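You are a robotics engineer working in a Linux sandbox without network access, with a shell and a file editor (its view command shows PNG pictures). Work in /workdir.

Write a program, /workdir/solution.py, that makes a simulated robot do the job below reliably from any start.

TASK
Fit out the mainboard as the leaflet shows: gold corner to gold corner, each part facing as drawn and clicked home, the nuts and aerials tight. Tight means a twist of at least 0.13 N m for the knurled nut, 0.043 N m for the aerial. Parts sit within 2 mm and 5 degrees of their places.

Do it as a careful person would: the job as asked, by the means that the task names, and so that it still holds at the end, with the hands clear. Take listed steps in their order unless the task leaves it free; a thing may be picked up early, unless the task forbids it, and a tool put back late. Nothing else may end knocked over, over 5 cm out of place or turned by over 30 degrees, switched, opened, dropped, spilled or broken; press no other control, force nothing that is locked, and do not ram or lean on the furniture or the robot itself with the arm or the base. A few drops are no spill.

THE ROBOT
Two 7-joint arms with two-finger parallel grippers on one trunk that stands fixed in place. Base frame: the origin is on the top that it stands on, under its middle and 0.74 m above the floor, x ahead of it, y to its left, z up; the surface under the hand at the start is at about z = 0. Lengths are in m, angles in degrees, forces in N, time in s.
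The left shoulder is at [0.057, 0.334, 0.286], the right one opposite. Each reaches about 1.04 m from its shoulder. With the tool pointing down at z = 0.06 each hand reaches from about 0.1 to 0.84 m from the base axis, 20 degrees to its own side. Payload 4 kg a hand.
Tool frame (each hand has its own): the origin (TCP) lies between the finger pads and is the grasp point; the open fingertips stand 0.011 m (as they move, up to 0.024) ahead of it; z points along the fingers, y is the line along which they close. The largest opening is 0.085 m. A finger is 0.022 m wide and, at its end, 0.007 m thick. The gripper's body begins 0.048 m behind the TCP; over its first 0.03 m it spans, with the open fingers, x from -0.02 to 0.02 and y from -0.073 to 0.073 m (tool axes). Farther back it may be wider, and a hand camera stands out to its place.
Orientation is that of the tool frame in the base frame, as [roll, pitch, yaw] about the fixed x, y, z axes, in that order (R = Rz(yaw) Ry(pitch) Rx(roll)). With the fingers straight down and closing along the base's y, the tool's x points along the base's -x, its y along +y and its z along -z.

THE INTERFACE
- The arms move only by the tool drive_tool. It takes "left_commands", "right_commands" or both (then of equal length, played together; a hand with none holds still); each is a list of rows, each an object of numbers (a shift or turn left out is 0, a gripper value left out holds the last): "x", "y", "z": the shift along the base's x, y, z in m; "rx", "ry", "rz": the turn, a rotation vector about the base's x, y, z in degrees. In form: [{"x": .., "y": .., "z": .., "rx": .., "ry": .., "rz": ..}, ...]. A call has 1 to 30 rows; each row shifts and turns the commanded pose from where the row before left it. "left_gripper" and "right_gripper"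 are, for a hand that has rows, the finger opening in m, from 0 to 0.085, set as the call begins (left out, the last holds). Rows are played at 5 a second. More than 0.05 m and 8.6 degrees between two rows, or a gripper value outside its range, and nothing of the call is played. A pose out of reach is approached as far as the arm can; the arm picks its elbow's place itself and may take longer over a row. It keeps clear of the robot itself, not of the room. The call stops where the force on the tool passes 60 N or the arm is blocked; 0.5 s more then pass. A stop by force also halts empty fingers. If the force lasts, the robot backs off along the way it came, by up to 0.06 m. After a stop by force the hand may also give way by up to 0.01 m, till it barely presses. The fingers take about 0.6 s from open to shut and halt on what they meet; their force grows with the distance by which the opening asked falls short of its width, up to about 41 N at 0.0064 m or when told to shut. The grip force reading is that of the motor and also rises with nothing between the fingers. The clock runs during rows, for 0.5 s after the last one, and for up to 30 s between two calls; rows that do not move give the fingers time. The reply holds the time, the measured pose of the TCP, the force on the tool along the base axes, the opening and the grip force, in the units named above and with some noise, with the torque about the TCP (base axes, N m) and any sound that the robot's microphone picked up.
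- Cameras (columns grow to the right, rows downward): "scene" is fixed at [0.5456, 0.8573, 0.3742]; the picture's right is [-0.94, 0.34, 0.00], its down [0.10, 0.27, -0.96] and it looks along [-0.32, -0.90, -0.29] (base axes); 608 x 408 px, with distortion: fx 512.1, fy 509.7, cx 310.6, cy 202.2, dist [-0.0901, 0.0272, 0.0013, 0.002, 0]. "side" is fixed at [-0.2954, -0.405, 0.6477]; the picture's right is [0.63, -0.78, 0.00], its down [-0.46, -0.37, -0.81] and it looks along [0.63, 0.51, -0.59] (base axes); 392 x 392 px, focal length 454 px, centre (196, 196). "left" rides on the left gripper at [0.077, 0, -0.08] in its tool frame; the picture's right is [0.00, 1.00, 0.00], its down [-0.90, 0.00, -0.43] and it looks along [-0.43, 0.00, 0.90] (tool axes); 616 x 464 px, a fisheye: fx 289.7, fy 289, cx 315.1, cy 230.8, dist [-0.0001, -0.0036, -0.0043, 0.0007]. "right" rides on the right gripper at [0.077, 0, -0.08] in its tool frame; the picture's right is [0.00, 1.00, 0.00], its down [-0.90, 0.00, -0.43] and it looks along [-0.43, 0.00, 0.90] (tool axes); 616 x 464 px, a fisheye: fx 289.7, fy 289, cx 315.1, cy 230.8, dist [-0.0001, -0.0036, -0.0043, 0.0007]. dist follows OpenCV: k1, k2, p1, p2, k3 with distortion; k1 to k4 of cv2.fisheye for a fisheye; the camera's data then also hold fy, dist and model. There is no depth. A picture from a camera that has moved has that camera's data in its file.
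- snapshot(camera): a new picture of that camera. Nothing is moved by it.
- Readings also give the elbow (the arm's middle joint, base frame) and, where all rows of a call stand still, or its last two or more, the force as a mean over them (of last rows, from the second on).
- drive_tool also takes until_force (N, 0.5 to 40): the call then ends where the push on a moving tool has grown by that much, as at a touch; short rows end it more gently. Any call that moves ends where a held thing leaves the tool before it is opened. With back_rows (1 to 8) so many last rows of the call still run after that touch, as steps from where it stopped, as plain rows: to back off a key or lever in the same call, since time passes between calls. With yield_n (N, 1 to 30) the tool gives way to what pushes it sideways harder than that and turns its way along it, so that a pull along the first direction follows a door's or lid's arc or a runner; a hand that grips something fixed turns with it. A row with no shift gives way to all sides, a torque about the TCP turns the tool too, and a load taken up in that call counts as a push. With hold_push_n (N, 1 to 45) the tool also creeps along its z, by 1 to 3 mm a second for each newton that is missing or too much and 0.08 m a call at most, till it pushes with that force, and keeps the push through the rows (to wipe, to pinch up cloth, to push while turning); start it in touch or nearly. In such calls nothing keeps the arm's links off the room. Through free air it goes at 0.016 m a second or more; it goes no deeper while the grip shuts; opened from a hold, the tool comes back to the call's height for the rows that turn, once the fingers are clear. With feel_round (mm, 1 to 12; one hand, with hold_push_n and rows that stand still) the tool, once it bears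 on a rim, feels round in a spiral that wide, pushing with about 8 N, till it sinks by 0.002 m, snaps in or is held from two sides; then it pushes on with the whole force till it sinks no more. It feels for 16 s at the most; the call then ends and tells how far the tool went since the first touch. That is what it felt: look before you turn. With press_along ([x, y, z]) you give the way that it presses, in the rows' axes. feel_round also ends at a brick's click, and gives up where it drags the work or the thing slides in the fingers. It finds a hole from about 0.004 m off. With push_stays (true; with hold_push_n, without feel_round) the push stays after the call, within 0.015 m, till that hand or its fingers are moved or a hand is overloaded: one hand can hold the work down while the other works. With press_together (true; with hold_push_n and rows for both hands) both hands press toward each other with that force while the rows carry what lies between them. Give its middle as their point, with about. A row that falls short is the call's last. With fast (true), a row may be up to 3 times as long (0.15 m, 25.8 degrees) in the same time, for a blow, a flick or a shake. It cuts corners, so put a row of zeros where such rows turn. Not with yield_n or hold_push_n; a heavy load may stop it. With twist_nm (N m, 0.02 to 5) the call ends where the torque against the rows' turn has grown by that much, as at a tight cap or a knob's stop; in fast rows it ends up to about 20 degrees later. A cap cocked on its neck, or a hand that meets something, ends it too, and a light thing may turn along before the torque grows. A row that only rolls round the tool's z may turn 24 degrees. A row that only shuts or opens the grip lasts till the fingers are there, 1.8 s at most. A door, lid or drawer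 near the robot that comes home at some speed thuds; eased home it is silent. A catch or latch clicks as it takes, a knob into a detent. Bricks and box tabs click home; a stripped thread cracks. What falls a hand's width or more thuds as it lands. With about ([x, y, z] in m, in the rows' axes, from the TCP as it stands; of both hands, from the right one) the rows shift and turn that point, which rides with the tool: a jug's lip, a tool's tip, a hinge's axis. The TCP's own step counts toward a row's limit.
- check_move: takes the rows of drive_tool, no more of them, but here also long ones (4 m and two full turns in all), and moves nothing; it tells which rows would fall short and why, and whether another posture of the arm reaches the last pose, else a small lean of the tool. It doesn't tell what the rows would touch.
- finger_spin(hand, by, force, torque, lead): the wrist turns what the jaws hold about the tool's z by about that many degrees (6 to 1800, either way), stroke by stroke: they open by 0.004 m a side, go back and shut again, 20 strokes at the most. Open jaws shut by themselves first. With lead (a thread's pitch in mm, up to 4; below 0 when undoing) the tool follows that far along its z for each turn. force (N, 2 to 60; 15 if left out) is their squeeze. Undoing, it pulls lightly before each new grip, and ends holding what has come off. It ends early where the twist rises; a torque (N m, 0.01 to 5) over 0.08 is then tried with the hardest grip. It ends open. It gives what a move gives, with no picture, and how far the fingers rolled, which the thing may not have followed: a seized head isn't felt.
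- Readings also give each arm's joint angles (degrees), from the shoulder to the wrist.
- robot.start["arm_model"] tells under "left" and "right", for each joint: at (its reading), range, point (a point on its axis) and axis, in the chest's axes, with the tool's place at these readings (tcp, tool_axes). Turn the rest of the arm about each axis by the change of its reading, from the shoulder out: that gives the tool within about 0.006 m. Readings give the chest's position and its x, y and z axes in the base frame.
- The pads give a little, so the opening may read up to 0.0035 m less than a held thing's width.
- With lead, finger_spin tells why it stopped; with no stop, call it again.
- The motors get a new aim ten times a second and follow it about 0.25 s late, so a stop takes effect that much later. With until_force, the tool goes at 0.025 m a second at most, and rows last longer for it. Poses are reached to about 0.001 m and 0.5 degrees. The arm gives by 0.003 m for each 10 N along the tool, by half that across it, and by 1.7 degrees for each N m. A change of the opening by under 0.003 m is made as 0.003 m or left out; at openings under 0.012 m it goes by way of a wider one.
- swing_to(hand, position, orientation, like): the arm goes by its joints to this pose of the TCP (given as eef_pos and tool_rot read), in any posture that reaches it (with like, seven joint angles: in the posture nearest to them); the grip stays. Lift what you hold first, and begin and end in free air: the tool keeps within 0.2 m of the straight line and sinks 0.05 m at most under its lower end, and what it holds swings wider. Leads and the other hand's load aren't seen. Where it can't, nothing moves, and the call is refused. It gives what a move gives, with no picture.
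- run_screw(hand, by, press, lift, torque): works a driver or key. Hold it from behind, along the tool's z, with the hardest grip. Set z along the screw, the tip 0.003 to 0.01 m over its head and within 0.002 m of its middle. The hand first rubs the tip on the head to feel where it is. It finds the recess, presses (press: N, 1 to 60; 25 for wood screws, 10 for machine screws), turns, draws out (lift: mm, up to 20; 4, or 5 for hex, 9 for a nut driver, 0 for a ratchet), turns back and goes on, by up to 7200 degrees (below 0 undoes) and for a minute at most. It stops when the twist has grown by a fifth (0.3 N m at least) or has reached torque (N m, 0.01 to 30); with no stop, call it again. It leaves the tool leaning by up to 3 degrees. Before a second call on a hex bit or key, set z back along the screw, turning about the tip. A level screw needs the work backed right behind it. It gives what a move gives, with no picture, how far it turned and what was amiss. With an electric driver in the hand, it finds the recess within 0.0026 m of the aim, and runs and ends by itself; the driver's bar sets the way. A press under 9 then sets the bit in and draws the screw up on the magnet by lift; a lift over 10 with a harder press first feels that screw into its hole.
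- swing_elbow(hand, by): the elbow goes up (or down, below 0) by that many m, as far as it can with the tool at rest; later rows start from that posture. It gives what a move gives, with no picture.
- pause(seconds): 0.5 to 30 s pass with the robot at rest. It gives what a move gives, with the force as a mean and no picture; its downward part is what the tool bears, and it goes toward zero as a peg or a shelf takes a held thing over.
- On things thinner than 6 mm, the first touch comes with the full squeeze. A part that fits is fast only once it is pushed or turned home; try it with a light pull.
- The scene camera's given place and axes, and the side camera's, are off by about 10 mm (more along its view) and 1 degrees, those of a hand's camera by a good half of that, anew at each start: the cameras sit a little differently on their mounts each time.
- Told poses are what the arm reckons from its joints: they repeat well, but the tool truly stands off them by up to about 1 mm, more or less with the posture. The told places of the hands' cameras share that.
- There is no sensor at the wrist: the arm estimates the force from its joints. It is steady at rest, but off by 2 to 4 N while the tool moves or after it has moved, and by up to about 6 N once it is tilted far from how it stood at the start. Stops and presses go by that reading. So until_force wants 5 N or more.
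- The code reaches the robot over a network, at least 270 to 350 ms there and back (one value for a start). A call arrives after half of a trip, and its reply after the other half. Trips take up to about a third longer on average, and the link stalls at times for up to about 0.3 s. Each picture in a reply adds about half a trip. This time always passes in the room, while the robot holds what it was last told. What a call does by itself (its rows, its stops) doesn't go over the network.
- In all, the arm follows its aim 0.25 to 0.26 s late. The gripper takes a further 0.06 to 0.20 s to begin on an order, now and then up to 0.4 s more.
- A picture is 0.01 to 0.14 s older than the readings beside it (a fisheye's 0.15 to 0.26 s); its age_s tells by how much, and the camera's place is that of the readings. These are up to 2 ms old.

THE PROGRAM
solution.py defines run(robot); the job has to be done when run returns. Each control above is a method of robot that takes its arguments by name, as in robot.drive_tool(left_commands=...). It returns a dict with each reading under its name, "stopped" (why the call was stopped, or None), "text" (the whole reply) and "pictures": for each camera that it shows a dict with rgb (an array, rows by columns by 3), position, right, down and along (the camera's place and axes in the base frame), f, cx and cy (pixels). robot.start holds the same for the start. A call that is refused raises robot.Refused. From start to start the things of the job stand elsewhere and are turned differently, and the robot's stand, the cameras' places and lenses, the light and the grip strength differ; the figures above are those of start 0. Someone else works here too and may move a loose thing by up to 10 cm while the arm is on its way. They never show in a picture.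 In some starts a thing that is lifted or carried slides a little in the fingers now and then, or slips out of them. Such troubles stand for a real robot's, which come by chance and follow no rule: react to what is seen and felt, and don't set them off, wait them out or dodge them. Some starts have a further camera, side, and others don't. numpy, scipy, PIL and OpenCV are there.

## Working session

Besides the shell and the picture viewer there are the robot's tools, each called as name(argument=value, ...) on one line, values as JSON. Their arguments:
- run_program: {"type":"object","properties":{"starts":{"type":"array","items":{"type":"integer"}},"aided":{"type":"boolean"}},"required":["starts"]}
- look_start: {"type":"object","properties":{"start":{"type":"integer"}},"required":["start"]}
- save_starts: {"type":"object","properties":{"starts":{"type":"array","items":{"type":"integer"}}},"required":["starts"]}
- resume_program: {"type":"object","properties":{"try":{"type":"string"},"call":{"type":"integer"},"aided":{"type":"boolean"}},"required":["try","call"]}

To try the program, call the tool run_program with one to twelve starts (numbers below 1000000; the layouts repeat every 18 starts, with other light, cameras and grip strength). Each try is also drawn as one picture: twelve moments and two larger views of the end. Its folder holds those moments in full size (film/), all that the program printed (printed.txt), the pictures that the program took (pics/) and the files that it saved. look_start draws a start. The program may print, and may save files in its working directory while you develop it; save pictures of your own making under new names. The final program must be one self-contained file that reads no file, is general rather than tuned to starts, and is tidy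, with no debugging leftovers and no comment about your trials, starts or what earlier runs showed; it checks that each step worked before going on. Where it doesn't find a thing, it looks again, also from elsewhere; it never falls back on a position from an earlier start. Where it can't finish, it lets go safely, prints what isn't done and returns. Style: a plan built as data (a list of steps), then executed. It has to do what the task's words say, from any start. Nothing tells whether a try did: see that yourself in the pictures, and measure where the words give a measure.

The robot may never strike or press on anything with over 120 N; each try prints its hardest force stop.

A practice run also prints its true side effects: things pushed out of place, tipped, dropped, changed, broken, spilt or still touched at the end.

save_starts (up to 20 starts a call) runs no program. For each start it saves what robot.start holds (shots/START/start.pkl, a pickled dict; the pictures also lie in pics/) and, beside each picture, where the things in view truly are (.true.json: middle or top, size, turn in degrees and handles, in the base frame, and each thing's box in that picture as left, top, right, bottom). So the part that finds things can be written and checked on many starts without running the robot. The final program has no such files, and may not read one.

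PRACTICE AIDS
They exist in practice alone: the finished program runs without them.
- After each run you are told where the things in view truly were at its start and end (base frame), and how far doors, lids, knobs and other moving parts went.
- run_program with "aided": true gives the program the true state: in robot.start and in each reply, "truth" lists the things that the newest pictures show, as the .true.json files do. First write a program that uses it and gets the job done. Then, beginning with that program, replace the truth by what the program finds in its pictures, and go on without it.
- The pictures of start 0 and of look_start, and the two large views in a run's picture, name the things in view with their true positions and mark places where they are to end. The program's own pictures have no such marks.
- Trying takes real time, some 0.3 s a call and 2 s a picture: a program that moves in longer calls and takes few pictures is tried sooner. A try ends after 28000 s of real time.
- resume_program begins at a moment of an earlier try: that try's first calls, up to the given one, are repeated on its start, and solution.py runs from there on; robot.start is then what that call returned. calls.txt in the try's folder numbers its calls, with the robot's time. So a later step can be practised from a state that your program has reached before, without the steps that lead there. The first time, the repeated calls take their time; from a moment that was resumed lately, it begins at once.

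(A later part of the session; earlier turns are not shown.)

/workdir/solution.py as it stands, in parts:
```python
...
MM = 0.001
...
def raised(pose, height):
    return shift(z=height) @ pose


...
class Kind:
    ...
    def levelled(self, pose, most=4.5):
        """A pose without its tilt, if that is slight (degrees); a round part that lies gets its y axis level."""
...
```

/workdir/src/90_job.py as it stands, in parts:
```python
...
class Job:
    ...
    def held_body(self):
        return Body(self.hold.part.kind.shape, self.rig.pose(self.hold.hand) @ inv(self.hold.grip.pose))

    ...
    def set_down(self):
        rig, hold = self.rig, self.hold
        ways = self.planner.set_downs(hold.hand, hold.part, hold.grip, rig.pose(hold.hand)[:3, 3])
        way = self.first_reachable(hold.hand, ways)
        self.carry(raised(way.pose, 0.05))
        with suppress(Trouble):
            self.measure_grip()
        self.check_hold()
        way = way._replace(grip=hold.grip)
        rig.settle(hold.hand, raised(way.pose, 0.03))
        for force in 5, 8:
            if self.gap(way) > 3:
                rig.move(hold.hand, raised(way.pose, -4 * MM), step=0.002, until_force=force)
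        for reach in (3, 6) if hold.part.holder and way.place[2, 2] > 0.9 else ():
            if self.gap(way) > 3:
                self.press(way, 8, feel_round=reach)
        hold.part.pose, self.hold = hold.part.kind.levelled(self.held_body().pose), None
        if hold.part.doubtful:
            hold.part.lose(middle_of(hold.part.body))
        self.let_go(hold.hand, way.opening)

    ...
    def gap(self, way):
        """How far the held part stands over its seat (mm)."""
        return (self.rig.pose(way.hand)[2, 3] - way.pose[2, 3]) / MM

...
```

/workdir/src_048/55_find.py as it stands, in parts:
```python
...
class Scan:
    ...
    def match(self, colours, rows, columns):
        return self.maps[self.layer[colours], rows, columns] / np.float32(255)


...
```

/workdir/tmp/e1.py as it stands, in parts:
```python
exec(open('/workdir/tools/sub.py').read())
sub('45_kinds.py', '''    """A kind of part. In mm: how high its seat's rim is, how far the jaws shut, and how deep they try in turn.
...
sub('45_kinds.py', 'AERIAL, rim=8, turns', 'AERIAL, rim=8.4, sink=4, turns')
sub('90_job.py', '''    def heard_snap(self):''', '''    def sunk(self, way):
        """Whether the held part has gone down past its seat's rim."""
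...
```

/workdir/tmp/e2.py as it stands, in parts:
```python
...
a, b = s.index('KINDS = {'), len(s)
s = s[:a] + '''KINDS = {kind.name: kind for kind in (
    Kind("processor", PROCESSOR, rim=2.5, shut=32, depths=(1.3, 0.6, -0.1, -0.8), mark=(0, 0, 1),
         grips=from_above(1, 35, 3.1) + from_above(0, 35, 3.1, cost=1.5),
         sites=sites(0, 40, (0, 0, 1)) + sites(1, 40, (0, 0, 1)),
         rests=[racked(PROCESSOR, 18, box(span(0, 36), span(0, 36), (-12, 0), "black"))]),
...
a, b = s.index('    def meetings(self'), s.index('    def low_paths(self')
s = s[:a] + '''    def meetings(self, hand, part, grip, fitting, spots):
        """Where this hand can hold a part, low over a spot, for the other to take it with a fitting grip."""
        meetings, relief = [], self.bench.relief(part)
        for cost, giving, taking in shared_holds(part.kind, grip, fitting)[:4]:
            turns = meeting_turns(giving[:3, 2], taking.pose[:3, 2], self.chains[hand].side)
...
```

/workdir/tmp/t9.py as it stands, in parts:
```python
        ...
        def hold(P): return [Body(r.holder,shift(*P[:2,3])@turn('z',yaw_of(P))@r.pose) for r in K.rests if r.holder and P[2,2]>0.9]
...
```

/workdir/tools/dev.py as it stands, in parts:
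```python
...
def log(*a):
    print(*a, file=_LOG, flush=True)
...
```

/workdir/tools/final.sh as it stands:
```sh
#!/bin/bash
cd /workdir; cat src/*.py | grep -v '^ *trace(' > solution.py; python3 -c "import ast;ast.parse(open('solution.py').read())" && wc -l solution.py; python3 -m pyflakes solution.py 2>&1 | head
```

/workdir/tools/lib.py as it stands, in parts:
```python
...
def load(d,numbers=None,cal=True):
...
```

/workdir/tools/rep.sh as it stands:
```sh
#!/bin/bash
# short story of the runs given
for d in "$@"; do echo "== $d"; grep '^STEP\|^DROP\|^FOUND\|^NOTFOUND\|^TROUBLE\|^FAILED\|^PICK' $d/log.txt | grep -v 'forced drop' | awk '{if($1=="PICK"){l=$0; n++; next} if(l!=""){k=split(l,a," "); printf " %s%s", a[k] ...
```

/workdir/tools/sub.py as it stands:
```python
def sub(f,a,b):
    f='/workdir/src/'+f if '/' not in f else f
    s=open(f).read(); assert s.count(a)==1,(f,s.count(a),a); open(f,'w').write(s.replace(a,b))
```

```bash
cd /workdir && sed -n '657,745p' runs/050_start233/log.txt | grep -v '^ *[0-9]* *\(pause\|snapshot\|check_move\)' | cut -c1-200 | grep -i 'FIND\|FOUND\|PICK\|FIT\|until\|hold_push' | head -20; ls runs/050_start233/ | wc -l; ls runs/050_start233/pics 2>/dev/null | wc -l; cat tools/pics.py; sed -n 1,80p tools/dev.py
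```

```text
FIND graphics card v[95, 96, 91, 92, 93, 94] guess 0.67 close 0.67 at [365.2 114.8  21.2]
FOUND graphics card 15s at [365.2 114.8  21.2]
PICK graphics card 29.0 0.0 left 0 [0.37 0.03 0.05] [-0.  0. -1.] push
FIT hover graphics card v97 s0.64 at [364.7 115.1  21.3]
    1852 drive l n6 {'until_force': 6} p[367.3  30.1  48. ] q[ 36  38 -11 109  12  34 -56] Fz0.6 w0.0 
    1857 drive l n19 {'until_force': 7} p[367.9 104.3  48.4] q[ 28  34 -11 118  13  28 -49] Fz-0.3 w0.0 
FIND graphics card v[102, 103, 98, 99, 100, 101] guess 0.64 close 0.65 at [365.3 184.1  21.2]
FOUND graphics card 14s at [365.3 184.1  21.3]
PICK graphics card 7.0 0.0 left 0 [0.37 0.18 0.06] [-0. -0. -1.] drag
425
772
"montage of a run's pictures: pics.py rundir n n n ..."
import sys,glob,cv2,numpy as np,json
d=sys.argv[1]; ims=[]; F=sorted(glob.glob(d+'/pics/*.png'),key=lambda f:int(f.split('/')[-1].split('_')[0]))[4:]; S=[int(l.split()[0]) for l in open(d+'/calls.txt') if 'snapshot' in l]
for n in sys.argv[2:]:
    f=F[S.index(int(n))]; im=cv2.imread(f); j=json.load(open(f[:-3]+'json'))
    im=cv2.resize(im[70:400,150:480],(310,310),interpolation=cv2.INTER_AREA)
    cv2.putText(im,f.split('/')[-1][:-4]+' '+str(np.round(np.array(j['position'])*1000).astype(int)),(3,14),0,0.45,(0,0,255),1); ims.append(im)
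while len(ims)%5: ims.append(ims[0]*0)
cv2.imwrite('tmp/a.png',np.vstack([np.hstack(ims[i:i+5]) for i in range(0,len(ims),5)]))


# ================= development harness
import pickle as _pk, time as _time
np.set_printoptions(precision=2, suppress=True, linewidth=190)
_LOG = open('log.txt', 'a')
_N = [0]
def log(*a):
    print(*a, file=_LOG, flush=True)
_look = Rig.look
def _dev_look(self, hand):
    self.call("pause", seconds=0.5)
    reply = self.robot.snapshot(camera=hand); picture = reply["pictures"][hand]
    view = View(self.eyes[hand], picture, self.pose(hand)[:3, 3], self.width(hand))
    view.number = _N[0]; _N[0] += 1; view.truth = reply.get("truth")
    _pk.dump(dict(pic=picture, hand=hand, truth=reply.get('truth'), mount=self.eyes[hand].mount, rd={k: v for k, v in self.reading.items() if k not in ('pictures', 'truth')}), open(f'v{view.number:03d}.pkl', 'wb'))
    log(f'  look {view.number} {hand}')
    return view
Rig.look = _dev_look
_call = Rig.call
def _dev_call(self, control, **a):
    r = _call(self, control, **a)
    hand = a.get('hand') or next((h for h in HANDS if h + '_commands' in a), None)
    if hand:
        t = [l[:170] for l in r["text"].split("\n") if not l.startswith(("left_", "right_", "chest", "clock", "truth")) and "joints allow" not in l]
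        opts = {k: v for k, v in a.items() if 'commands' not in k and k not in ('hand', 'position', 'orientation', 'like')}
        log(f"    {r['clock']:.0f} {control[:5]} {hand[0]} n{len(a.get(hand + '_commands', ()))} {opts or ''} p{(np.array(r[hand + '_eef_pos']) * 1000).round(1)} q{np.round(r[hand + '_joint angles']).astype(int)} Fz{r[hand + '_contact_force'][2]} w{r[hand + '_gripper_width'] * 1000:.1f}", '|'.join(t).replace("the force on the tool changed by as much as was asked; the commanded pose now lies on the row's line, as far along as the tool got", "UF"))
    return r
Rig.call = _dev_call
_KN={'processor':'processor','heat sink':'heat sink','knurled nut':'knurled nut','small fan':'fan','memory module':'memory module','power module':'power module','graphics card':'graphics card','boot stick':'boot stick','solid-state drive':'drive','aerial':'aerial'}
def _err(kind, pose, view):
    m = apply(pose, kind.shape.middle)
    ts = [t for t in getattr(view, 'truth', None) or () if _KN.get(t['name']) == kind.name]
    if not ts: return f'at {(m*1000).round(1)}'
    t = min(ts, key=lambda t: np.linalg.norm(m - t['centre']))
    return f"at {(m*1000).round(0)} err {((m - t['centre'])*1000).round(1)} yaw {(yaw_of(pose) - t['yaw'] + 180) % 360 - 180:.0f} tilt {np.degrees(np.arccos(np.clip(pose[2,2],-1,1))):.0f}/{t['tilt']}"
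def trace(what, *a):
    if what == 'find':
        kind, guess, sightings, views = a
        s = sightings[0] if sightings else None
        log(f"FIND {kind.name} v{[v.number for v in views]} guess {guess.rank:.2f}" if guess else f"FIND {kind.name} v{[v.number for v in views]}", f"close {s.rank:.2f} {_err(kind, s.fit.pose, views[-1])}" if s else 'none')
    elif what == 'fit':
        tag, kind, fit, view = a
        log(f"FIT {tag} {kind.name} v{view.number} s{fit.score:.2f} {_err(kind, fit.pose, view)}")
    else:
        log(what.upper(), *a)
_again = Bench.find_again
def _dev_again(self, part):
    seat = shift_mm(*[st for st in PLAN if st.kind == part.kind.name][0].seat)
    _pk.dump(dict(board=self.board, heights=self.heights, lost=self.parts.index(part), seat=seat, overview=[v.number for v in self.overview], first=_N[0],
                  parts=[(p.kind.name, p.pose, p.seat, p.holder and p.holder.pose, p.lost_near, p.was and p.was.pose) for p in self.parts]), open(f'lost{_N[0]:03d}.pkl', 'wb'))
    t = _time.process_time()
    found = _again(self, part)
    log("FOUND" if found else "NOTFOUND", part.kind.name, f"{_time.process_time() - t:.0f}s", _err(part.kind, part.pose, self.recent[0]) if found else "")
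    return found
Bench.find_again = _dev_again
```

```bash
cd /workdir && cat > tmp/m.py <<'EOF'
import pickle,cv2,numpy as np,sys
d=sys.argv[1]; ims=[]
for n in sys.argv[2:]:
    v=pickle.load(open(f'{d}/v{int(n):03d}.pkl','rb')); im=v['pic']['rgb'][:,:,::-1]
    im=cv2.resize(im[20:400,120:500],(400,400),interpolation=cv2.INTER_AREA); cv2.putText(im,n,(3,14),0,0.5,(0,0,255),1); ims.append(im)
while len(ims)%3: ims.append(ims[0]*0)
cv2.imwrite('tmp/a.png',np.vstack([np.hstack(ims[i:i+3]) for i in range(0,len(ims),3)]))
EOF
python3 tmp/m.py runs/050_start233 95 96 102 103 110 117; grep -n "hold_push_n': 8" runs/050_start233/log.txt | head -8 | cut -c1-330
```

```text
754:    1967 drive l n8 {'hold_push_n': 8, 'press_along': [0, 0, -1]} p[386.2 162.8  47.8] q[ 21  33  -9 121  11  27 -36] Fz0.6 w0.0 
798:    2082 drive l n8 {'hold_push_n': 8, 'press_along': [0, 0, -1]} p[376.8 157.1  53.6] q[ 26  32  -3 122   4  27 101] Fz0.7 w0.0 
842:    2202 drive l n8 {'hold_push_n': 8, 'press_along': [0, 0, -1]} p[365.8 209.5  53.6] q[ 18  29  -4 128   6  22  59] Fz5.4 w0.0 
886:    2314 drive l n8 {'hold_push_n': 8, 'press_along': [0, 0, -1]} p[355.9 203.5  65.2] q[ 22  26  -1 130   1  21  16] Fz9.7 w0.0 
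930:    2435 drive l n8 {'hold_push_n': 8, 'press_along': [0, 0, -1]} p[373.5 213.1  49.8] q[  2  33 -25 126  32  27 122] Fz-0.2 w0.0 
1113:    2906 drive l n8 {'hold_push_n': 8, 'press_along': [0, 0, -1]} p[369.8 126.2  57.2] q[ 37  32   4 120  -3  28 -31] Fz4.6 w0.0 
1201:    3136 drive l n8 {'hold_push_n': 8, 'press_along': [0, 0, -1]} p[354.  209.1  60.6] q[ 22  27   0 130   0  22 -65] Fz10.0 w0.0 
1432:    3782 drive l n8 {'hold_push_n': 8, 'press_along': [0, 0, -1]} p[390.4 142.9  41.8] q[ 31  35   2 119  -3  27 -27] Fz0.0 w0.0 
```

View /workdir/tmp/a.png

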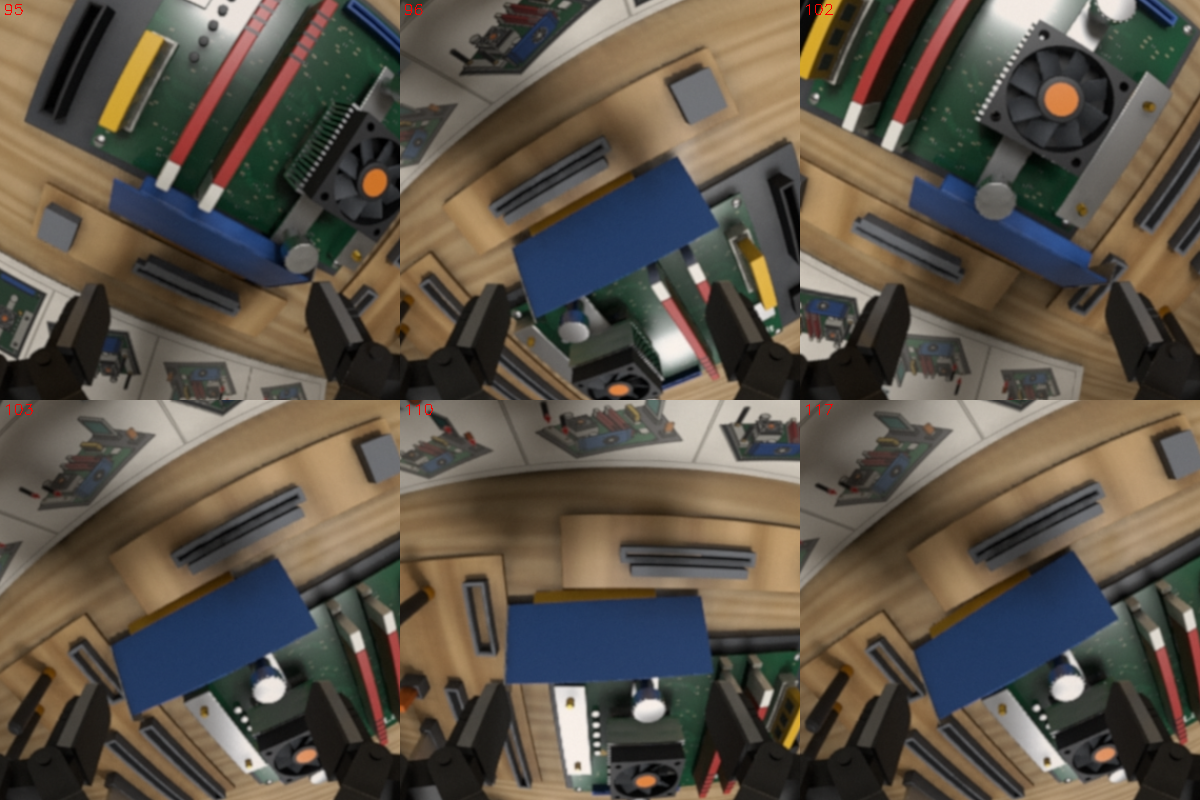

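```bash
cd /workdir && tools/rep.sh runs/050_start232 | grep -v ': fit$\|: pass$\|^$' | cut -c1-400; grep -n "^BOARD" runs/050_start232/log.txt | awk '{ if (($5+0)^2>1.5 || ($4+0)^2>1.5) print }' | head -5; n=$(grep -n "TROUBLE the right hand is 7" runs/050_start232/log.txt | cut -d: -f1); sed -n "$((n-22)),$((n+12))p" runs/050_start232/log.txt | cut -c1-230
```

```text
== runs/050_start232
knurled nut: pass !the fingers did not get it pass
knurled nut: pass !it is no longer where it was <[158.1 -347.9 10.8]> pass*2
fan: fit !stopped in row 5 (right hand): the <[389.1 -198.3 7.9]> fit
power module: pass !the right hand is 7 mm and 1 degre fit
230:BOARD v49 s0.64 [-0.04 -1.44  1.57  0.01 -0.29 -0.17]
736:BOARD v105 s0.62 [-0.84  1.45  1.17 -0.04 -0.3   0.12]
901:BOARD v121 s0.59 [-0.03 -1.53  1.73  0.02 -0.14 -0.22]
    2164 drive r n7  p[352.8 -23.4 116.8] q[ 52  29   8 107  -5  44 -42] Fz0.1 w9.9 
  look 111 right
FIT held 0.40 [0.28 0.23 0.29 0.37 0.39 0.4  0.28] d[-0.53  0.29 10.98 -0.08 -0.32  0.17] power module v111 s0.43 at [352.2 -24.1  81.6]
BOARD v111 s0.53 [ 0.04  0.29 -1.22 -0.02  0.24  0.1 ]
    2168 drive r n2  p[352.1 -22.9  98. ] q[ 53  31   8 108  -6  41 -42] Fz1.3 w9.9 
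    2169 drive r n2  p[353.1 -23.2  98. ] q[ 52  31   8 108  -6  41 -41] Fz1.6 w9.9 
  look 112 right
FIT held 0.42 [0.42 0.4  0.38 0.32 0.27 0.27 0.27] d[ 0.03  0.14 -0.24 -0.04  0.05  0.08] power module v112 s0.42 at [352.9 -23.9  63.4]
BOARD v112 s0.56 [ 0.16 -0.33 -0.67 -0.01  0.1   0.  ]
    2172 drive r n2  p[352.  -23.5  88.4] q[ 52  32   8 109  -6  39 -41] Fz0.7 w9.9 
    2173 drive r n2  p[353.6 -22.7  88.4] q[ 52  32   8 109  -6  39 -42] Fz1.3 w9.9 
    2174 drive r n2  p[352.2 -23.6  89.5] q[ 52  32   8 109  -6  39 -41] Fz0.4 w9.9 
    2176 drive r n2  p[352.2 -23.6  89.2] q[ 52  32   8 109  -6  39 -41] Fz0.2 w9.9 
    2178 drive r n13 {'until_force': 6} p[352.3 -23.5  76.5] q[ 52  34   8 109  -6  37 -41] Fz2.5 w9.9 stopped in row 9 (right hand): UF
GAP 1.7 (0.4)
    2181 drive r n10 {'hold_push_n': 30, 'press_along': [0, 0, -1]} p[350.2 -23.4  72.8] q[ 52  34   8 110  -6  36 -42] Fz28.1 w9.9 
GAP -2.0
    2198 drive r n5 {'hold_push_n': 35, 'press_along': [0, 0, -1], 'feel_round': 4} p[349.2 -25.   69.8] q[ 47  34   4 110  -8  37 -37] Fz9.3 w9.9 the right tool went since the first touch: [-0.0008, -0.0018, -0.0027]
GAP -5.0
    2200 drive r n6  p[343.8 -23.2  83.5] q[ 48  33   4 109  -8  39 -38] Fz-12.7 w9.9 
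CARRY 7 [0] [ 9.49 10.56]
    2203 drive r n7  p[351.3 -22.6 131.6] q[ 51  28   6 106  -4  46 -42] Fz0.0 w9.9 
TROUBLE the right hand is 7 mm and 1 degrees from where it should be
CARRY 21 [0] [11.83 10.51 10.14  9.37  9.37 10.36]
    2209 drive r n21  p[ 440.3 -255.2  103.6] q[ -4  29 -21 114  15  39  64] Fz0.5 w9.9 
  look 113 right
FIT held 0.38 [0.38 0.35 0.31 0.28 0.25 0.2  0.19] d[-0.21  0.04 -0.7   0.03 -0.12  0.02] power module v113 s0.38 at [ 440.5 -255.5   69.4]
    2212 drive r n2  p[ 439.5 -255.6   83.3] q[ -4  32 -20 115  16  36  64] Fz1.5 w9.9 
    2217 drive r n19 {'until_force': 5} p[ 439.6 -255.9   48.8] q[ -2  36 -17 117  19  30  61] Fz0.8 w9.9 
    2218 drive r n1 {'right_gripper': 0.02} p[ 439.5 -256.    48.7] q[ -2  36 -17 117  19  30  61] Fz1.2 w19.5 
    2220 drive r n5  p[ 439.5 -256.8   99. ] q[ -5  30 -21 115  16  38  64] Fz1.2 w19.5 
    2222 drive r n4  p[ 439.5 -256.6  210.4] q[ -9  19 -26 105   9  58  70] Fz0.6 w19.5 
    2232 swing r n0  p[331.3  32.  221.6] q[  27   29  -39   91   20   66 -101] Fz0.8 w19.5 
    2233 drive r n1 {'right_gripper': 0.085} p[331.2  32.  221.4] q[  27   29  -39   91   20   66 -101] Fz1.6 w85.2 
    2235 drive r n3  p[331.2  32.  221.4] q[  27   29  -39   91   20   66 -101] Fz1.5 w85.2 
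```

```bash
cd /workdir && n=$(grep -n "TROUBLE the right hand is 7" runs/050_start232/log.txt | cut -d: -f1); sed -n "$((n-48)),$((n-22))p" runs/050_start232/log.txt | cut -c1-200; sed -n "$((n+12)),$((n+75))p" runs/050_start232/log.txt | grep -v "^    " | cut -c1-200; python3 tmp/m.py runs/050_start232 109 110 111 112 113 117
```

```text
    2101 drive l n1 {'left_gripper': 0.0} p[569.7 360.4  24.8] q[-4 47 -1 93  1 40 58] Fz2.1 w50.7 
    2103 drive l n6  p[570.4 359.9  55. ] q[-4 44 -1 92  1 44 58] Fz-0.9 w50.7 
MEETING 1.0 [ 0.41 -0.19  0.05] [ 0.    0.71 -0.71] [ 0.   -0.71 -0.71]
CARRY 54 [0] [ 6.29  8.19 12.   11.99 11.73  8.77 12.16 12.23 12.26 11.23 10.37  8.34  7.96  7.43]
    2112 drive l n30  p[317.4 104.3 121.8] q[ 40  29   8 109 -14  57 -20] Fz2.4 w50.7 
    2118 drive l n24  p[ 407.  -189.5   73.3] q[ 38  48  -5 104 -96  30 -41] Fz2.2 w50.7 
    2125 swing r n0  p[ 408.  -306.8  329.6] q[   4   19   45  102  -45   99 -130] Fz1.7 w59.7 
    2127 drive r n1 {'right_gripper': 0.022} p[ 408.  -306.9  329.7] q[   4   19   45  102  -45   99 -130] Fz1.6 w21.6 
    2129 drive r n4  p[ 408.2 -308.2  167. ] q[  -1   37   41  115  -54   85 -106] Fz2.1 w21.6 
    2130 drive r n2  p[ 407.4 -256.8  117.4] q[   4   41   38  121  -62   77 -103] Fz1.6 w21.6 
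  look 109 right
  look 110 left
FIT held 0.41 [0.41 0.24 0.32 0.24 0.23 0.11 0.07] d[-1.1   0.26 -1.1  -0.09 -0.1   0.01] power module v110 s0.46 at [ 407.8 -205.2   66.7]
FIT taker [ 0.68 -2.85 -0.41] power module v109 s0.47 at [ 408.5 -208.1   66.3]
    2135 drive r n2  p[ 408.5 -248.3  105.4] q[   3   43   36  122  -64   76 -100] Fz2.2 w21.6 
    2137 drive r n2  p[ 408.6 -248.3  105.6] q[   3   43   36  122  -64   76 -100] Fz2.0 w21.6 
    2138 drive r n2  p[ 408.  -247.6  106. ] q[   4   42   36  122  -64   75 -101] Fz2.2 w21.6 
    2139 drive r n2  p[ 408.  -247.7  105.8] q[   3   43   36  122  -65   76 -100] Fz1.7 w21.6 
    2141 drive r n3 {'until_force': 8} p[ 408.5 -224.9   83.2] q[  6  46  35 123 -70  74 -98] Fz2.6 w21.6 
    2143 drive r n1 {'right_gripper': 0.0} p[ 409.6 -226.7   83.1] q[  6  46  35 123 -70  74 -98] Fz2.2 w10.5 
    2144 drive l n1 {'left_gripper': 0.061000000000000006} p[ 408.1 -189.1   76.1] q[ 37  48  -5 104 -98  30 -39] Fz2.6 w61.2 
    2147 drive l n8  p[ 406.8 -117.9  144. ] q[ 32  36  -3 112 -84  35 -49] Fz1.7 w61.2 
    2149 drive l n6  p[ 407.  -118.2  330.5] q[ 38  18   6  98 -54  50 -92] Fz1.8 w61.2 
    2155 swing l n0  p[300.3 560.  360.6] q[-11   2  35  95  -2  84   6] Fz1.7 w61.2 
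CARRY 37 [0] [ 7.38  7.62  7.82  7.99  8.13  8.23  9.27  9.34  9.67 11.64]
    2162 drive r n30  p[333.  -61.1  96.4] q[ 59  32  18 109  -9  48 -64] Fz1.4 w9.9 
    2164 drive r n7  p[352.8 -23.4 116.8] q[ 52  29   8 107  -5  44 -42] Fz0.1 w9.9 
  look 114 right
  look 115 right
BOARD v114 s0.59 [ 0.16 -5.01 -0.19  0.07  0.14 -1.22]
PICK power module 0.0 0.0 right 26 [ 0.44 -0.26  0.04] [ 0. -0. -1.] fit
  look 116 right
FIT hover power module v116 s0.56 at [ 440.2 -257.3   15.1]
CARRY 22 [0] [ 8.3   8.31  8.31  9.02  9.4  10.4 ]
  look 117 right
FIT held 0.42 [0.42 0.35 0.36 0.3  0.28 0.27 0.25] d[-0.36  0.36 -0.31  0.1   0.04  0.2 ] power module v117 s0.42 at [346.1 -25.6  90.2]
BOARD v117 s0.56 [ 0.09  0.37  0.82 -0.01  0.08 -0.  ]
  look 118 right
FIT held 0.41 [0.41 0.38 0.36 0.29 0.22 0.23 0.24] d[-0.06  0.11  0.13  0.1   0.23  0.01] power module v118 s0.41 at [346.7 -25.5  62.6]
BOARD v118 s0.54 [ 0.24 -0.12 -0.26 -0.03  0.03  0.08]
GAP 1.4 (2.0)
GAP -5.4
  look 119 right
BOARD v119 s0.57 [-0.17  0.09 -0.34 -0.02 -0.03  0.01]
FIT home [ 0.04 -0.09  0.35 -0.38  0.76 -0.05] power module v119 s0.77 at [346.5 -25.3  40.4]
STEP Step(kind='graphics card', seat=(-53.4, -79.45, 20), action='click', amount=30)
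PICK graphics card 1.1 0.7 left 30 [0.46 0.07 0.07] [ 0. -0. -1.] fit
  look 120 left
FIT hover graphics card v120 s0.61 at [460.7  73.3  40.8]
```

View /workdir/tmp/a.png

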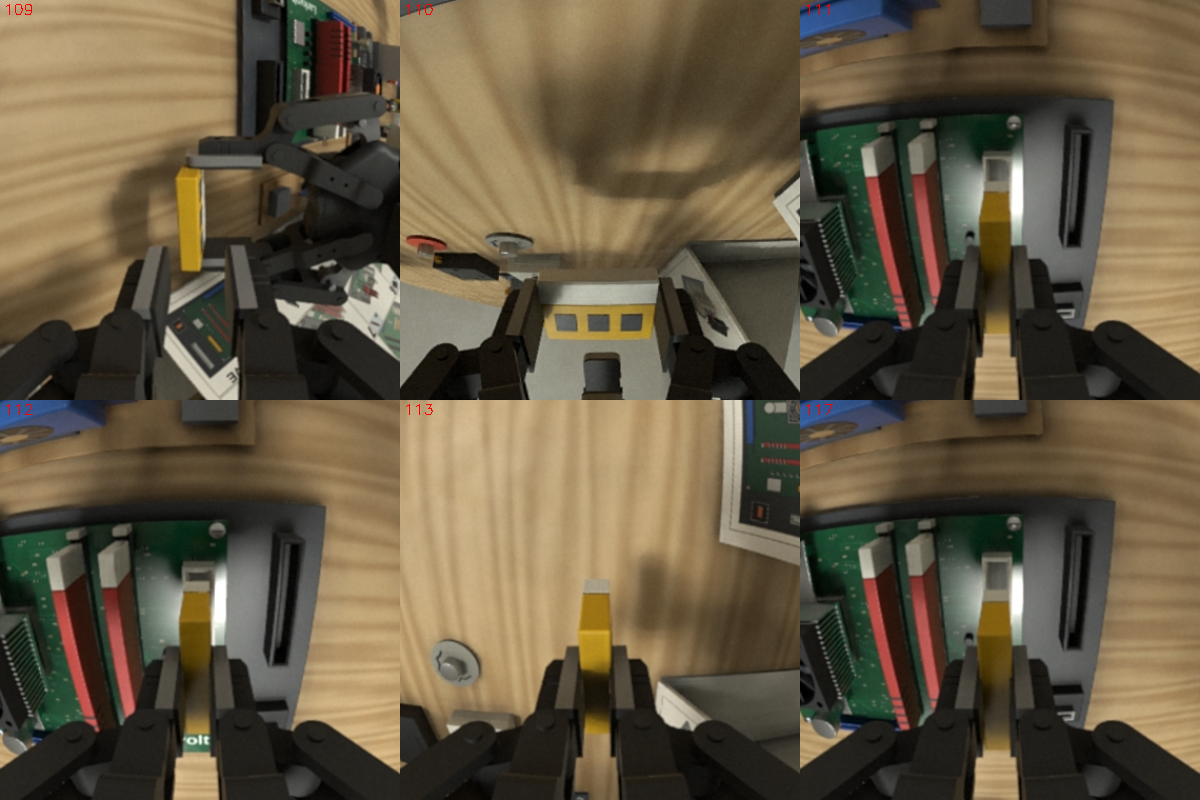

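```bash
cd /workdir && cat > tmp/sl.py <<'EOF'
import re,glob,numpy as np
for d in sorted(glob.glob('runs/04[3-9]_*')+glob.glob('runs/05*')):
    try: L=open(d+'/log.txt').read().split('\n')
    except: continue
    for i,l in enumerate(L):
        m=re.match(r'FIT held ([\d.]+) \[.*?\] d\[(.*?)\] (.*?) v\d+',l)
        if m:
            v=np.array(m[2].split(),float)
            if np.linalg.norm(v[:3])>3.5:
                out=[]
                for k in L[i+1:]:
                    if k.startswith(('STEP','PICK')): break
                    if k.startswith('GAP'): out.append(k.split()[1])
                    if 'feel_round' in k: out.append('f')
                    if k.startswith('TROUBLE'): out.append('!'+k[8:30])
                    if k.startswith('FIT taker'): out.append('handover')
                print(d[5:8],d.split('start')[1],m[3],m[1],v[[0,2,4]].round(1),' '.join(out)[:70])
EOF
python3 tmp/sl.py | sort -k3,3 -s
```

```text
043 103 aerial 0.61 [-0.7  4.3  0.2] 
043 118 aerial 0.22 [-0.   8.3  0.4] !it is not to be seen i
043 118 aerial 0.17 [-0.2  8.3  0. ] 
043 118 aerial 0.44 [-0.   8.4  0.3] 
043 110 boot stick 0.40 [6.2 7.3 0.1] -6.6 -6.7 f -14.9 -5.8 -5.9 f -14.2 -5.0 -5.1 f -5.8 !it does not go h
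050 229 boot stick 0.49 [-0.2  5.5 -0.4] -0.3 -1.6
045 201 drive 0.43 [-0.  -3.7 -0.6] -0.2 -3.8
046 210 fan 0.51 [0.9 5.7 0.5] 1.6 -0.1
043 110 graphics card 0.63 [ 0.4  7.8 -0.2] -0.0 -1.6
046 209 graphics card 0.66 [-0.5  8.  -0.6] -0.1 -1.9
049 234 graphics card 0.37 [ 0.3  4.5 -0.6] -0.2 -2.2
050 232 graphics card 0.52 [-0.3 10.3 -0.2] 0.5 -1.2
049 227 knurled nut 0.40 [0.4 4.4 0.3] 7.9 f 3.3 1.5 0.0 -1.0 -1.0
049 234 memory module 0.45 [ 0.7  4.1 -0.3] -4.6 -6.0
050 227 memory module 0.35 [-7.2 14.9 -0.1] -3.2 -9.5
050 232 memory module 0.60 [-0.  10.2  0.4] -3.3 -5.7
050 232 memory module 0.34 [-4.5  6.4 -0.3] 1.6 -2.9
046 209 power module 0.43 [-0.2  5.   0.1] 5.1 -2.1
049 228 power module 0.50 [1.8 4.3 0.5] handover 5.7 -1.7
049 234 power module 0.30 [-0.   9.   0.1] 2.9 -5.6 f -4.6 -5.1 -6.1 f -5.8 -5.7 -5.7 f -4.4 !it does not go home
050 232 power module 0.40 [-0.5 11.  -0.3] 1.7 -2.0 f -5.0 !the right hand is 7 mm
045 204 processor 0.47 [-0.5  3.9  0.2] 0.5
```

```bash
cd /workdir && cat > tmp/e2.py <<'EOF'
exec(open('/workdir/tools/sub.py').read())
sub('90_job.py', '''        hold.part.pose, self.hold = hold.part.kind.levelled(self.held_body().pose), None
''', '''        pose = raised(self.held_body().pose, max(0.0, -self.gap(way)) * MM)
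        hold.part.pose, self.hold = hold.part.kind.levelled(pose), None
''')
EOF
python3 tmp/e2.py && bash tools/final.sh && python3 tools/lint.py; awk 'length>120' solution.py | wc -l; grep -c trace solution.py; python3 -c "import solution" && rm -rf src_051 && cp -r src src_051 && cp solution.py final_051.py && sed -n 1,30p solution.py
cat > tools/chk.py <<'EOF'
"chk.py < pasted 'truly, at the end' lines: each part's offset from its seat, in the board's frame"
import sys,re,numpy as np
S={'processor':[(-62,16,25,360)],'heat sink':[(-62,16,47,180)],'knurled nut':[(-62,-42,47,0),(-62,74,47,0)],'small fan':[(-62,16,67,90)],
'memory module':[(0,12,37,360),(25,12,37,360)],'power module':[(63,35,39,180)],'graphics card':[(-53.4,-79.45,54,360)],'solid-state drive':[(110,40,60,360)],
'boot stick':[(110,-55,43,180)],'aerial':[(-114,-12,69,0),(-114,62,69,0)]}
for l in sys.stdin:
    T=[(n.strip(),np.array(eval(p))*1000,float(y)) for n,p,y in re.findall(r'([a-z -]+) middle (\[.*?\]), turned ([-\d.]+)',l)]
    if not T: continue
    _,b,by=T[0]; best=None
    for dy in np.arange(-.5,.51,.1):
        a=np.radians(by+dy); R=np.array([[np.cos(a),np.sin(a)],[-np.sin(a),np.cos(a)]]); out=[]
        for n,p,y in T:
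            if n in S:
                q=np.r_[R@(p-b)[:2],p[2]]; s=min(S[n],key=lambda s:np.linalg.norm(q-s[:3]))
                out.append((np.linalg.norm(q-s[:3]),abs((y-by+s[3]/2)%s[3]-s[3]/2) if s[3] else 0,n))
        if best is None or sum(o[0]**2 for o in out)<sum(o[0]**2 for o in best): best=out
    print(l.split(':')[0],len(best),'parts; worst %.1f mm'%max(best)[0],max(best)[2],'; worst turn',max(o[1] for o in best))
EOF
```

```text
2247 solution.py
python3.13: No module named pyflakes
unused globals {'run'}
unused method Job lay
unused method Job click
unused method Job screw
unused attrs set()
Prism []
Edges []
Skin []
Body []
Site []
Rest []
Fit []
Sighting []
Pick []
Meeting ['taker']
Way []
Step []
0
0
"""Fits out a mainboard with two arms.

The hands' cameras are calibrated on the board, and shapes of the board and the parts are fitted to their
pictures. PLAN, near the end, lists the steps. For each one a hand and a grip are chosen, the part is brought over
its seat, laid, clicked or screwed home, and checked; what slips, drops or has been moved is looked for again.
"""
import itertools
from collections import namedtuple
from contextlib import suppress
from dataclasses import dataclass
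from functools import cached_property, lru_cache, partial

import cv2
import numpy as np
from scipy.ndimage import gaussian_filter1d
from scipy.optimize import least_squares
from scipy.spatial.transform import Rotation

MM = 0.001
HANDS = ("left", "right")
OTHER = {"left": "right", "right": "left"}


class Trouble(Exception):
    """A step went wrong in a way that a fresh attempt may put right."""


# ---------------------------------------------------------------- poses (4 x 4, metres)

def shift(x=0.0, y=0.0, z=0.0):
```

run_program(starts=[235,236,237,238,239,240])

```text
start 235: the program ran to its end; ended at 2406 s after 940 calls; force stops 0; side effects: none; picture: runs/051_start235/film.png
truly, at the start (base frame, m): mainboard test stand middle [0.254, -0.07, 0.021], turned 19.0 degrees; processor middle [0.468, -0.131, 0.021], turned -90.0 degrees; heat sink middle [0.203, -0.264, 0.019], turned -93.0 degrees; memory module middle [0.293, 0.124, 0.023], turned -90.0 degrees; memory module middle [0.293, 0.166, 0.023], turned -90.0 degrees; graphics card middle [0.462, -0.027, 0.04], turned -90.0 degrees; power module middle [0.482, 0.242, 0.009], turned 90.0 degrees; solid-state drive middle [0.273, 0.21, 0.056], turned -90.0 degrees; boot stick middle [0.359, 0.208, 0.027], turned -90.0 degrees; small fan middle [0.465, -0.193, 0.008], turned -23.0 degrees; knurled nut middle [0.457, -0.303, 0.01], turned 119.0 degrees; aerial middle [0.443, 0.17, 0.041], turned -90.0 degrees; knurled nut middle [0.401, -0.308, 0.01], turned -97.0 degrees; aerial middle [0.418, 0.214, 0.041], turned -90.0 degrees; mainboard leaflet middle [0.622, -0.06, 0.133], turned -90.0 degrees; torn diaphragm middle [0.328, -0.408, 0.007], turned -90.0 degrees
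truly, at the end (base frame, m): mainboard test stand middle [0.254, -0.07, 0.021], turned 19.0 degrees; processor middle [0.19, -0.076, 0.025], turned 19.0 degrees; heat sink middle [0.19, -0.076, 0.047], turned -161.0 degrees; memory module middle [0.25, -0.059, 0.037], turned 19.0 degrees; memory module middle [0.274, -0.051, 0.037], turned 19.0 degrees; graphics card middle [0.229, -0.162, 0.054], turned 19.0 degrees; power module middle [0.302, -0.017, 0.039], turned 19.0 degrees; solid-state drive middle [0.345, 0.003, 0.06], turned 19.0 degrees; boot stick middle [0.376, -0.087, 0.043], turned 18.0 degrees; small fan middle [0.19, -0.076, 0.067], turned 19.0 degrees; knurled nut middle [0.209, -0.13, 0.047], turned 118.0 degrees; aerial middle [0.126, -0.049, 0.069], turned -134.0 degrees; knurled nut middle [0.172, -0.02, 0.047], turned 117.0 degrees; aerial middle [0.15, -0.119, 0.069], turned 14.0 degrees; transformer middle [0.363, 0.487, 0.019], turned -90.0 degrees; relay middle [0.298, 0.497, 0.01], turned -90.0 degrees
fan: stopped in row 11 (right hand): the held thing left the tool
All parts are fitted.

start 236: the program ran to its end; ended at 2128 s after 822 calls; force stops 0; side effects: none; picture: runs/051_start236/film.png
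truly, at the start (base frame, m): mainboard test stand middle [0.307, 0.047, 0.021], turned -95.0 degrees; processor middle [0.468, -0.031, 0.021], turned -90.0 degrees; heat sink middle [0.387, -0.2, 0.019], turned 35.0 degrees; memory module middle [0.293, 0.224, 0.023], turned -90.0 degrees; memory module middle [0.293, 0.266, 0.023], turned -90.0 degrees; graphics card middle [0.462, 0.073, 0.04], turned -90.0 degrees; power module middle [0.52, 0.354, 0.005], turned -93.0 degrees; solid-state drive middle [0.273, 0.31, 0.056], turned -90.0 degrees; boot stick middle [0.359, 0.308, 0.027], turned -90.0 degrees; small fan middle [0.118, -0.189, 0.008], turned -114.0 degrees; knurled nut middle [0.189, -0.144, 0.01], turned -148.0 degrees; aerial middle [0.443, 0.27, 0.041], turned -90.0 degrees; knurled nut middle [0.145, -0.022, 0.01], turned -100.0 degrees; aerial middle [0.418, 0.314, 0.041], turned -90.0 degrees; mainboard leaflet middle [0.615, 0.033, 0.133], turned -91.0 degrees; display module middle [0.426, 0.48, 0.007], turned -90.0 degrees
truly, at the end (base frame, m): mainboard test stand middle [0.307, 0.048, 0.021], turned -94.0 degrees; processor middle [0.328, 0.108, 0.025], turned -95.0 degrees; heat sink middle [0.327, 0.108, 0.047], turned -94.0 degrees; memory module middle [0.319, 0.047, 0.037], turned -94.0 degrees; memory module middle [0.317, 0.022, 0.037], turned -94.0 degrees; graphics card middle [0.232, 0.107, 0.054], turned -95.0 degrees; power module middle [0.337, -0.018, 0.039], turned -95.0 degrees; solid-state drive middle [0.338, -0.065, 0.06], turned -94.0 degrees; boot stick middle [0.244, -0.058, 0.043], turned -94.0 degrees; small fan middle [0.327, 0.108, 0.067], turned 175.0 degrees; knurled nut middle [0.27, 0.113, 0.047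], turned -20.0 degrees; aerial middle [0.377, 0.157, 0.069], turned -172.0 degrees; knurled nut middle [0.385, 0.104, 0.047], turned -82.0 degrees; aerial middle [0.304, 0.162, 0.069], turned 51.0 degrees; transformer middle [0.363, 0.587, 0.019], turned -90.0 degrees; air filter middle [0.298, 0.54, 0.01], turned -90.0 degrees
All parts are fitted.

start 237: the program ran to its end; ended at 2302 s after 918 calls; force stops 0; side effects: none; picture: runs/051_start237/film.png
truly, at the start (base frame, m): mainboard test stand middle [0.303, -0.059, 0.021], turned -91.0 degrees; processor middle [0.47, -0.133, 0.021], turned -95.0 degrees; heat sink middle [0.087, -0.155, 0.019], turned 169.0 degrees; memory module middle [0.293, 0.124, 0.023], turned -90.0 degrees; memory module middle [0.293, 0.166, 0.023], turned -90.0 degrees; graphics card middle [0.462, -0.027, 0.04], turned -90.0 degrees; power module middle [0.344, 0.267, 0.005], turned -107.0 degrees; solid-state drive middle [0.273, 0.21, 0.056], turned -90.0 degrees; boot stick middle [0.359, 0.208, 0.027], turned -90.0 degrees; small fan middle [0.283, -0.252, 0.008], turned 71.0 degrees; knurled nut middle [0.442, -0.216, 0.01], turned 119.0 degrees; aerial middle [0.443, 0.17, 0.041], turned -90.0 degrees; knurled nut middle [0.159, -0.007, 0.01], turned -84.0 degrees; aerial middle [0.418, 0.214, 0.041], turned -90.0 degrees; display module middle [0.426, 0.38, 0.007], turned -90.0 degrees; mainboard leaflet middle [0.622, -0.059, 0.133], turned -89.0 degrees
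truly, at the end (base frame, m): mainboard test stand middle [0.303, -0.059, 0.021], turned -91.0 degrees; processor middle [0.319, 0.003, 0.025], turned -91.0 degrees; heat sink middle [0.32, 0.003, 0.047], turned 90.0 degrees; memory module middle [0.315, -0.059, 0.037], turned -91.0 degrees; memory module middle [0.314, -0.084, 0.037], turned -91.0 degrees; graphics card middle [0.225, -0.005, 0.054], turned -91.0 degrees; power module middle [0.337, -0.123, 0.039], turned -90.0 degrees; solid-state drive middle [0.341, -0.17, 0.06], turned -91.0 degrees; boot stick middle [0.246, -0.168, 0.043], turned -92.0 degrees; small fan middle [0.32, 0.003, 0.067], turned 0.0 degrees; knurled nut middle [0.262, 0.003, 0.047], turned 90.0 degrees; aerial middle [0.292, 0.055, 0.069], turned 36.0 degrees; knurled nut middle [0.378, 0.002, 0.047], turned -62.0 degrees; aerial middle [0.366, 0.054, 0.069], turned -114.0 degrees; transformer middle [0.363, 0.487, 0.019], turned -90.0 degrees; relay middle [0.298, 0.497, 0.01], turned -90.0 degrees
knurled nut: the left hand is 53 mm and 74 degrees from where it should be
knurled nut: it cannot be taken there with this grip
power module: the fingers did not get it
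All parts are fitted.

start 238: the program ran to its end; ended at 2237 s after 861 calls; force stops 0; side effects: none; picture: runs/051_start238/film.png
truly, at the start (base frame, m): mainboard test stand middle [0.275, -0.004, 0.021], turned -92.0 degrees; processor middle [0.468, -0.081, 0.021], turned -90.0 degrees; heat sink middle [0.284, -0.242, 0.019], turned -93.0 degrees; memory module middle [0.293, 0.174, 0.023], turned -90.0 degrees; memory module middle [0.293, 0.216, 0.023], turned -90.0 degrees; graphics card middle [0.462, 0.023, 0.04], turned -90.0 degrees; power module middle [0.487, 0.341, 0.005], turned 119.0 degrees; solid-state drive middle [0.273, 0.26, 0.056], turned -90.0 degrees; boot stick middle [0.359, 0.258, 0.027], turned -90.0 degrees; small fan middle [0.41, -0.218, 0.008], turned 126.0 degrees; knurled nut middle [0.492, -0.282, 0.01], turned -165.0 degrees; aerial middle [0.443, 0.22, 0.041], turned -90.0 degrees; knurled nut middle [0.144, -0.201, 0.01], turned -44.0 degrees; aerial middle [0.418, 0.264, 0.041], turned -90.0 degrees; mainboard leaflet middle [0.615, -0.017, 0.133], turned -90.0 degrees; torn diaphragm middle [0.328, -0.358, 0.007], turned -90.0 degrees
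truly, at the end (base frame, m): mainboard test stand middle [0.275, -0.004, 0.021], turned -91.0 degrees; processor middle [0.292, 0.058, 0.025], turned -91.0 degrees; heat sink middle [0.293, 0.057, 0.047], turned -91.0 degrees; memory module middle [0.286, -0.004, 0.037], turned -91.0 degrees; memory module middle [0.286, -0.029, 0.037], turned -92.0 degrees; graphics card middle [0.197, 0.051, 0.054], turned -91.0 degrees; power module middle [0.308, -0.068, 0.039], turned -91.0 degrees; solid-state drive middle [0.312, -0.115, 0.06], turned -91.0 degrees; boot stick middle [0.217, -0.112, 0.043], turned -92.0 degrees; small fan middle [0.293, 0.057, 0.067], turned -2.0 degrees; knurled nut middle [0.234, 0.059, 0.047], turned -32.0 degrees; aerial middle [0.339, 0.109, 0.069], turned 123.0 degrees; knurled nut middle [0.35, 0.056, 0.047], turned 86.0 degrees; aerial middle [0.265, 0.11, 0.069], turned -82.0 degrees; transformer middle [0.363, 0.537, 0.019], turned -90.0 degrees; relay middle [0.298, 0.547, 0.01], turned -90.0 degrees
All parts are fitted.

start 239: the program ran to its end; ended at 2140 s after 822 calls; force stops 0; side effects: none; picture: runs/051_start239/film.png
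truly, at the start (base frame, m): mainboard test stand middle [0.186, -0.009, 0.021], turned -102.0 degrees; processor middle [0.418, -0.081, 0.021], turned -90.0 degrees; heat sink middle [0.233, -0.217, 0.019], turned -92.0 degrees; memory module middle [0.243, 0.174, 0.023], turned -90.0 degrees; memory module middle [0.243, 0.216, 0.023], turned -90.0 degrees; graphics card middle [0.412, 0.023, 0.04], turned -90.0 degrees; power module middle [0.49, 0.305, 0.005], turned -64.0 degrees; solid-state drive middle [0.223, 0.26, 0.056], turned -90.0 degrees; boot stick middle [0.309, 0.258, 0.027], turned -90.0 degrees; small fan middle [0.427, -0.281, 0.008], turned 106.0 degrees; knurled nut middle [0.367, -0.223, 0.01], turned -92.0 degrees; aerial middle [0.393, 0.22, 0.041], turned -90.0 degrees; knurled nut middle [0.338, -0.108, 0.01], turned -126.0 degrees; aerial middle [0.368, 0.264, 0.041], turned -90.0 degrees; mainboard leaflet middle [0.562, -0.01, 0.133], turned -91.0 degrees; torn diaphragm middle [0.278, -0.358, 0.007], turned -90.0 degrees
truly, at the end (base frame, m): mainboard test stand middle [0.185, -0.008, 0.021], turned -102.0 degrees; processor middle [0.214, 0.05, 0.025], turned -102.0 degrees; heat sink middle [0.213, 0.049, 0.047], turned -102.0 degrees; memory module middle [0.197, -0.01, 0.037], turned -102.0 degrees; memory module middle [0.191, -0.035, 0.037], turned -102.0 degrees; graphics card middle [0.119, 0.061, 0.054], turned -102.0 degrees; power module middle [0.206, -0.077, 0.039], turned -102.0 degrees; solid-state drive middle [0.201, -0.124, 0.06], turned -102.0 degrees; boot stick middle [0.108, -0.104, 0.043], turned -101.0 degrees; small fan middle [0.213, 0.049, 0.067], turned -102.0 degrees; knurled nut middle [0.27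, 0.037, 0.047], turned -60.0 degrees; aerial middle [0.197, 0.106, 0.069], turned 20.0 degrees; knurled nut middle [0.157, 0.062, 0.047], turned -62.0 degrees; aerial middle [0.269, 0.091, 0.069], turned 81.0 degrees; transformer middle [0.313, 0.537, 0.019], turned -90.0 degrees; relay middle [0.248, 0.547, 0.01], turned -90.0 degrees
All parts are fitted.

start 240: the program ran to its end; ended at 2224 s after 848 calls; force stops 0; side effects: none; picture: runs/051_start240/film.png
truly, at the start (base frame, m): mainboard test stand middle [0.33, 0.125, 0.021], turned -89.0 degrees; processor middle [0.468, 0.069, 0.021], turned -90.0 degrees; heat sink middle [0.311, -0.073, 0.019], turned -94.0 degrees; memory module middle [0.293, 0.324, 0.023], turned -90.0 degrees; memory module middle [0.293, 0.366, 0.023], turned -90.0 degrees; graphics card middle [0.462, 0.173, 0.04], turned -90.0 degrees; power module middle [0.14, 0.117, 0.005], turned -180.0 degrees; solid-state drive middle [0.273, 0.41, 0.056], turned -90.0 degrees; boot stick middle [0.358, 0.408, 0.027], turned -90.0 degrees; small fan middle [0.435, -0.09, 0.008], turned 99.0 degrees; knurled nut middle [0.13, 0.178, 0.01], turned 70.0 degrees; aerial middle [0.443, 0.37, 0.041], turned -90.0 degrees; knurled nut middle [0.203, -0.031, 0.01], turned -95.0 degrees; aerial middle [0.418, 0.414, 0.041], turned -90.0 degrees; mainboard leaflet middle [0.618, 0.136, 0.133], turned -90.0 degrees; display module middle [0.426, 0.58, 0.007], turned -90.0 degrees
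truly, at the end (base frame, m): mainboard test stand middle [0.329, 0.125, 0.021], turned -88.0 degrees; processor middle [0.344, 0.187, 0.025], turned -88.0 degrees; heat sink middle [0.344, 0.186, 0.047], turned 91.0 degrees; memory module middle [0.341, 0.125, 0.037], turned -88.0 degrees; memory module middle [0.342, 0.1, 0.037], turned -89.0 degrees; graphics card middle [0.249, 0.176, 0.054], turned -88.0 degrees; power module middle [0.366, 0.063, 0.039], turned -88.0 degrees; solid-state drive middle [0.372, 0.016, 0.06], turned -88.0 degrees; boot stick middle [0.277, 0.013, 0.043], turned -88.0 degrees; small fan middle [0.344, 0.186, 0.067], turned 1.0 degrees; knurled nut middle [0.402, 0.189, 0.047], turned 7.0 degrees; aerial middle [0.314, 0.238, 0.069], turned -170.0 degrees; knurled nut middle [0.286, 0.186, 0.047], turned 6.0 degrees; aerial middle [0.388, 0.24, 0.069], turned -163.0 degrees; air valve middle [0.298, 0.585, 0.018], turned -90.0 degrees; small pump middle [0.363, 0.585, 0.018], turned -90.0 degrees
All parts are fitted.
```

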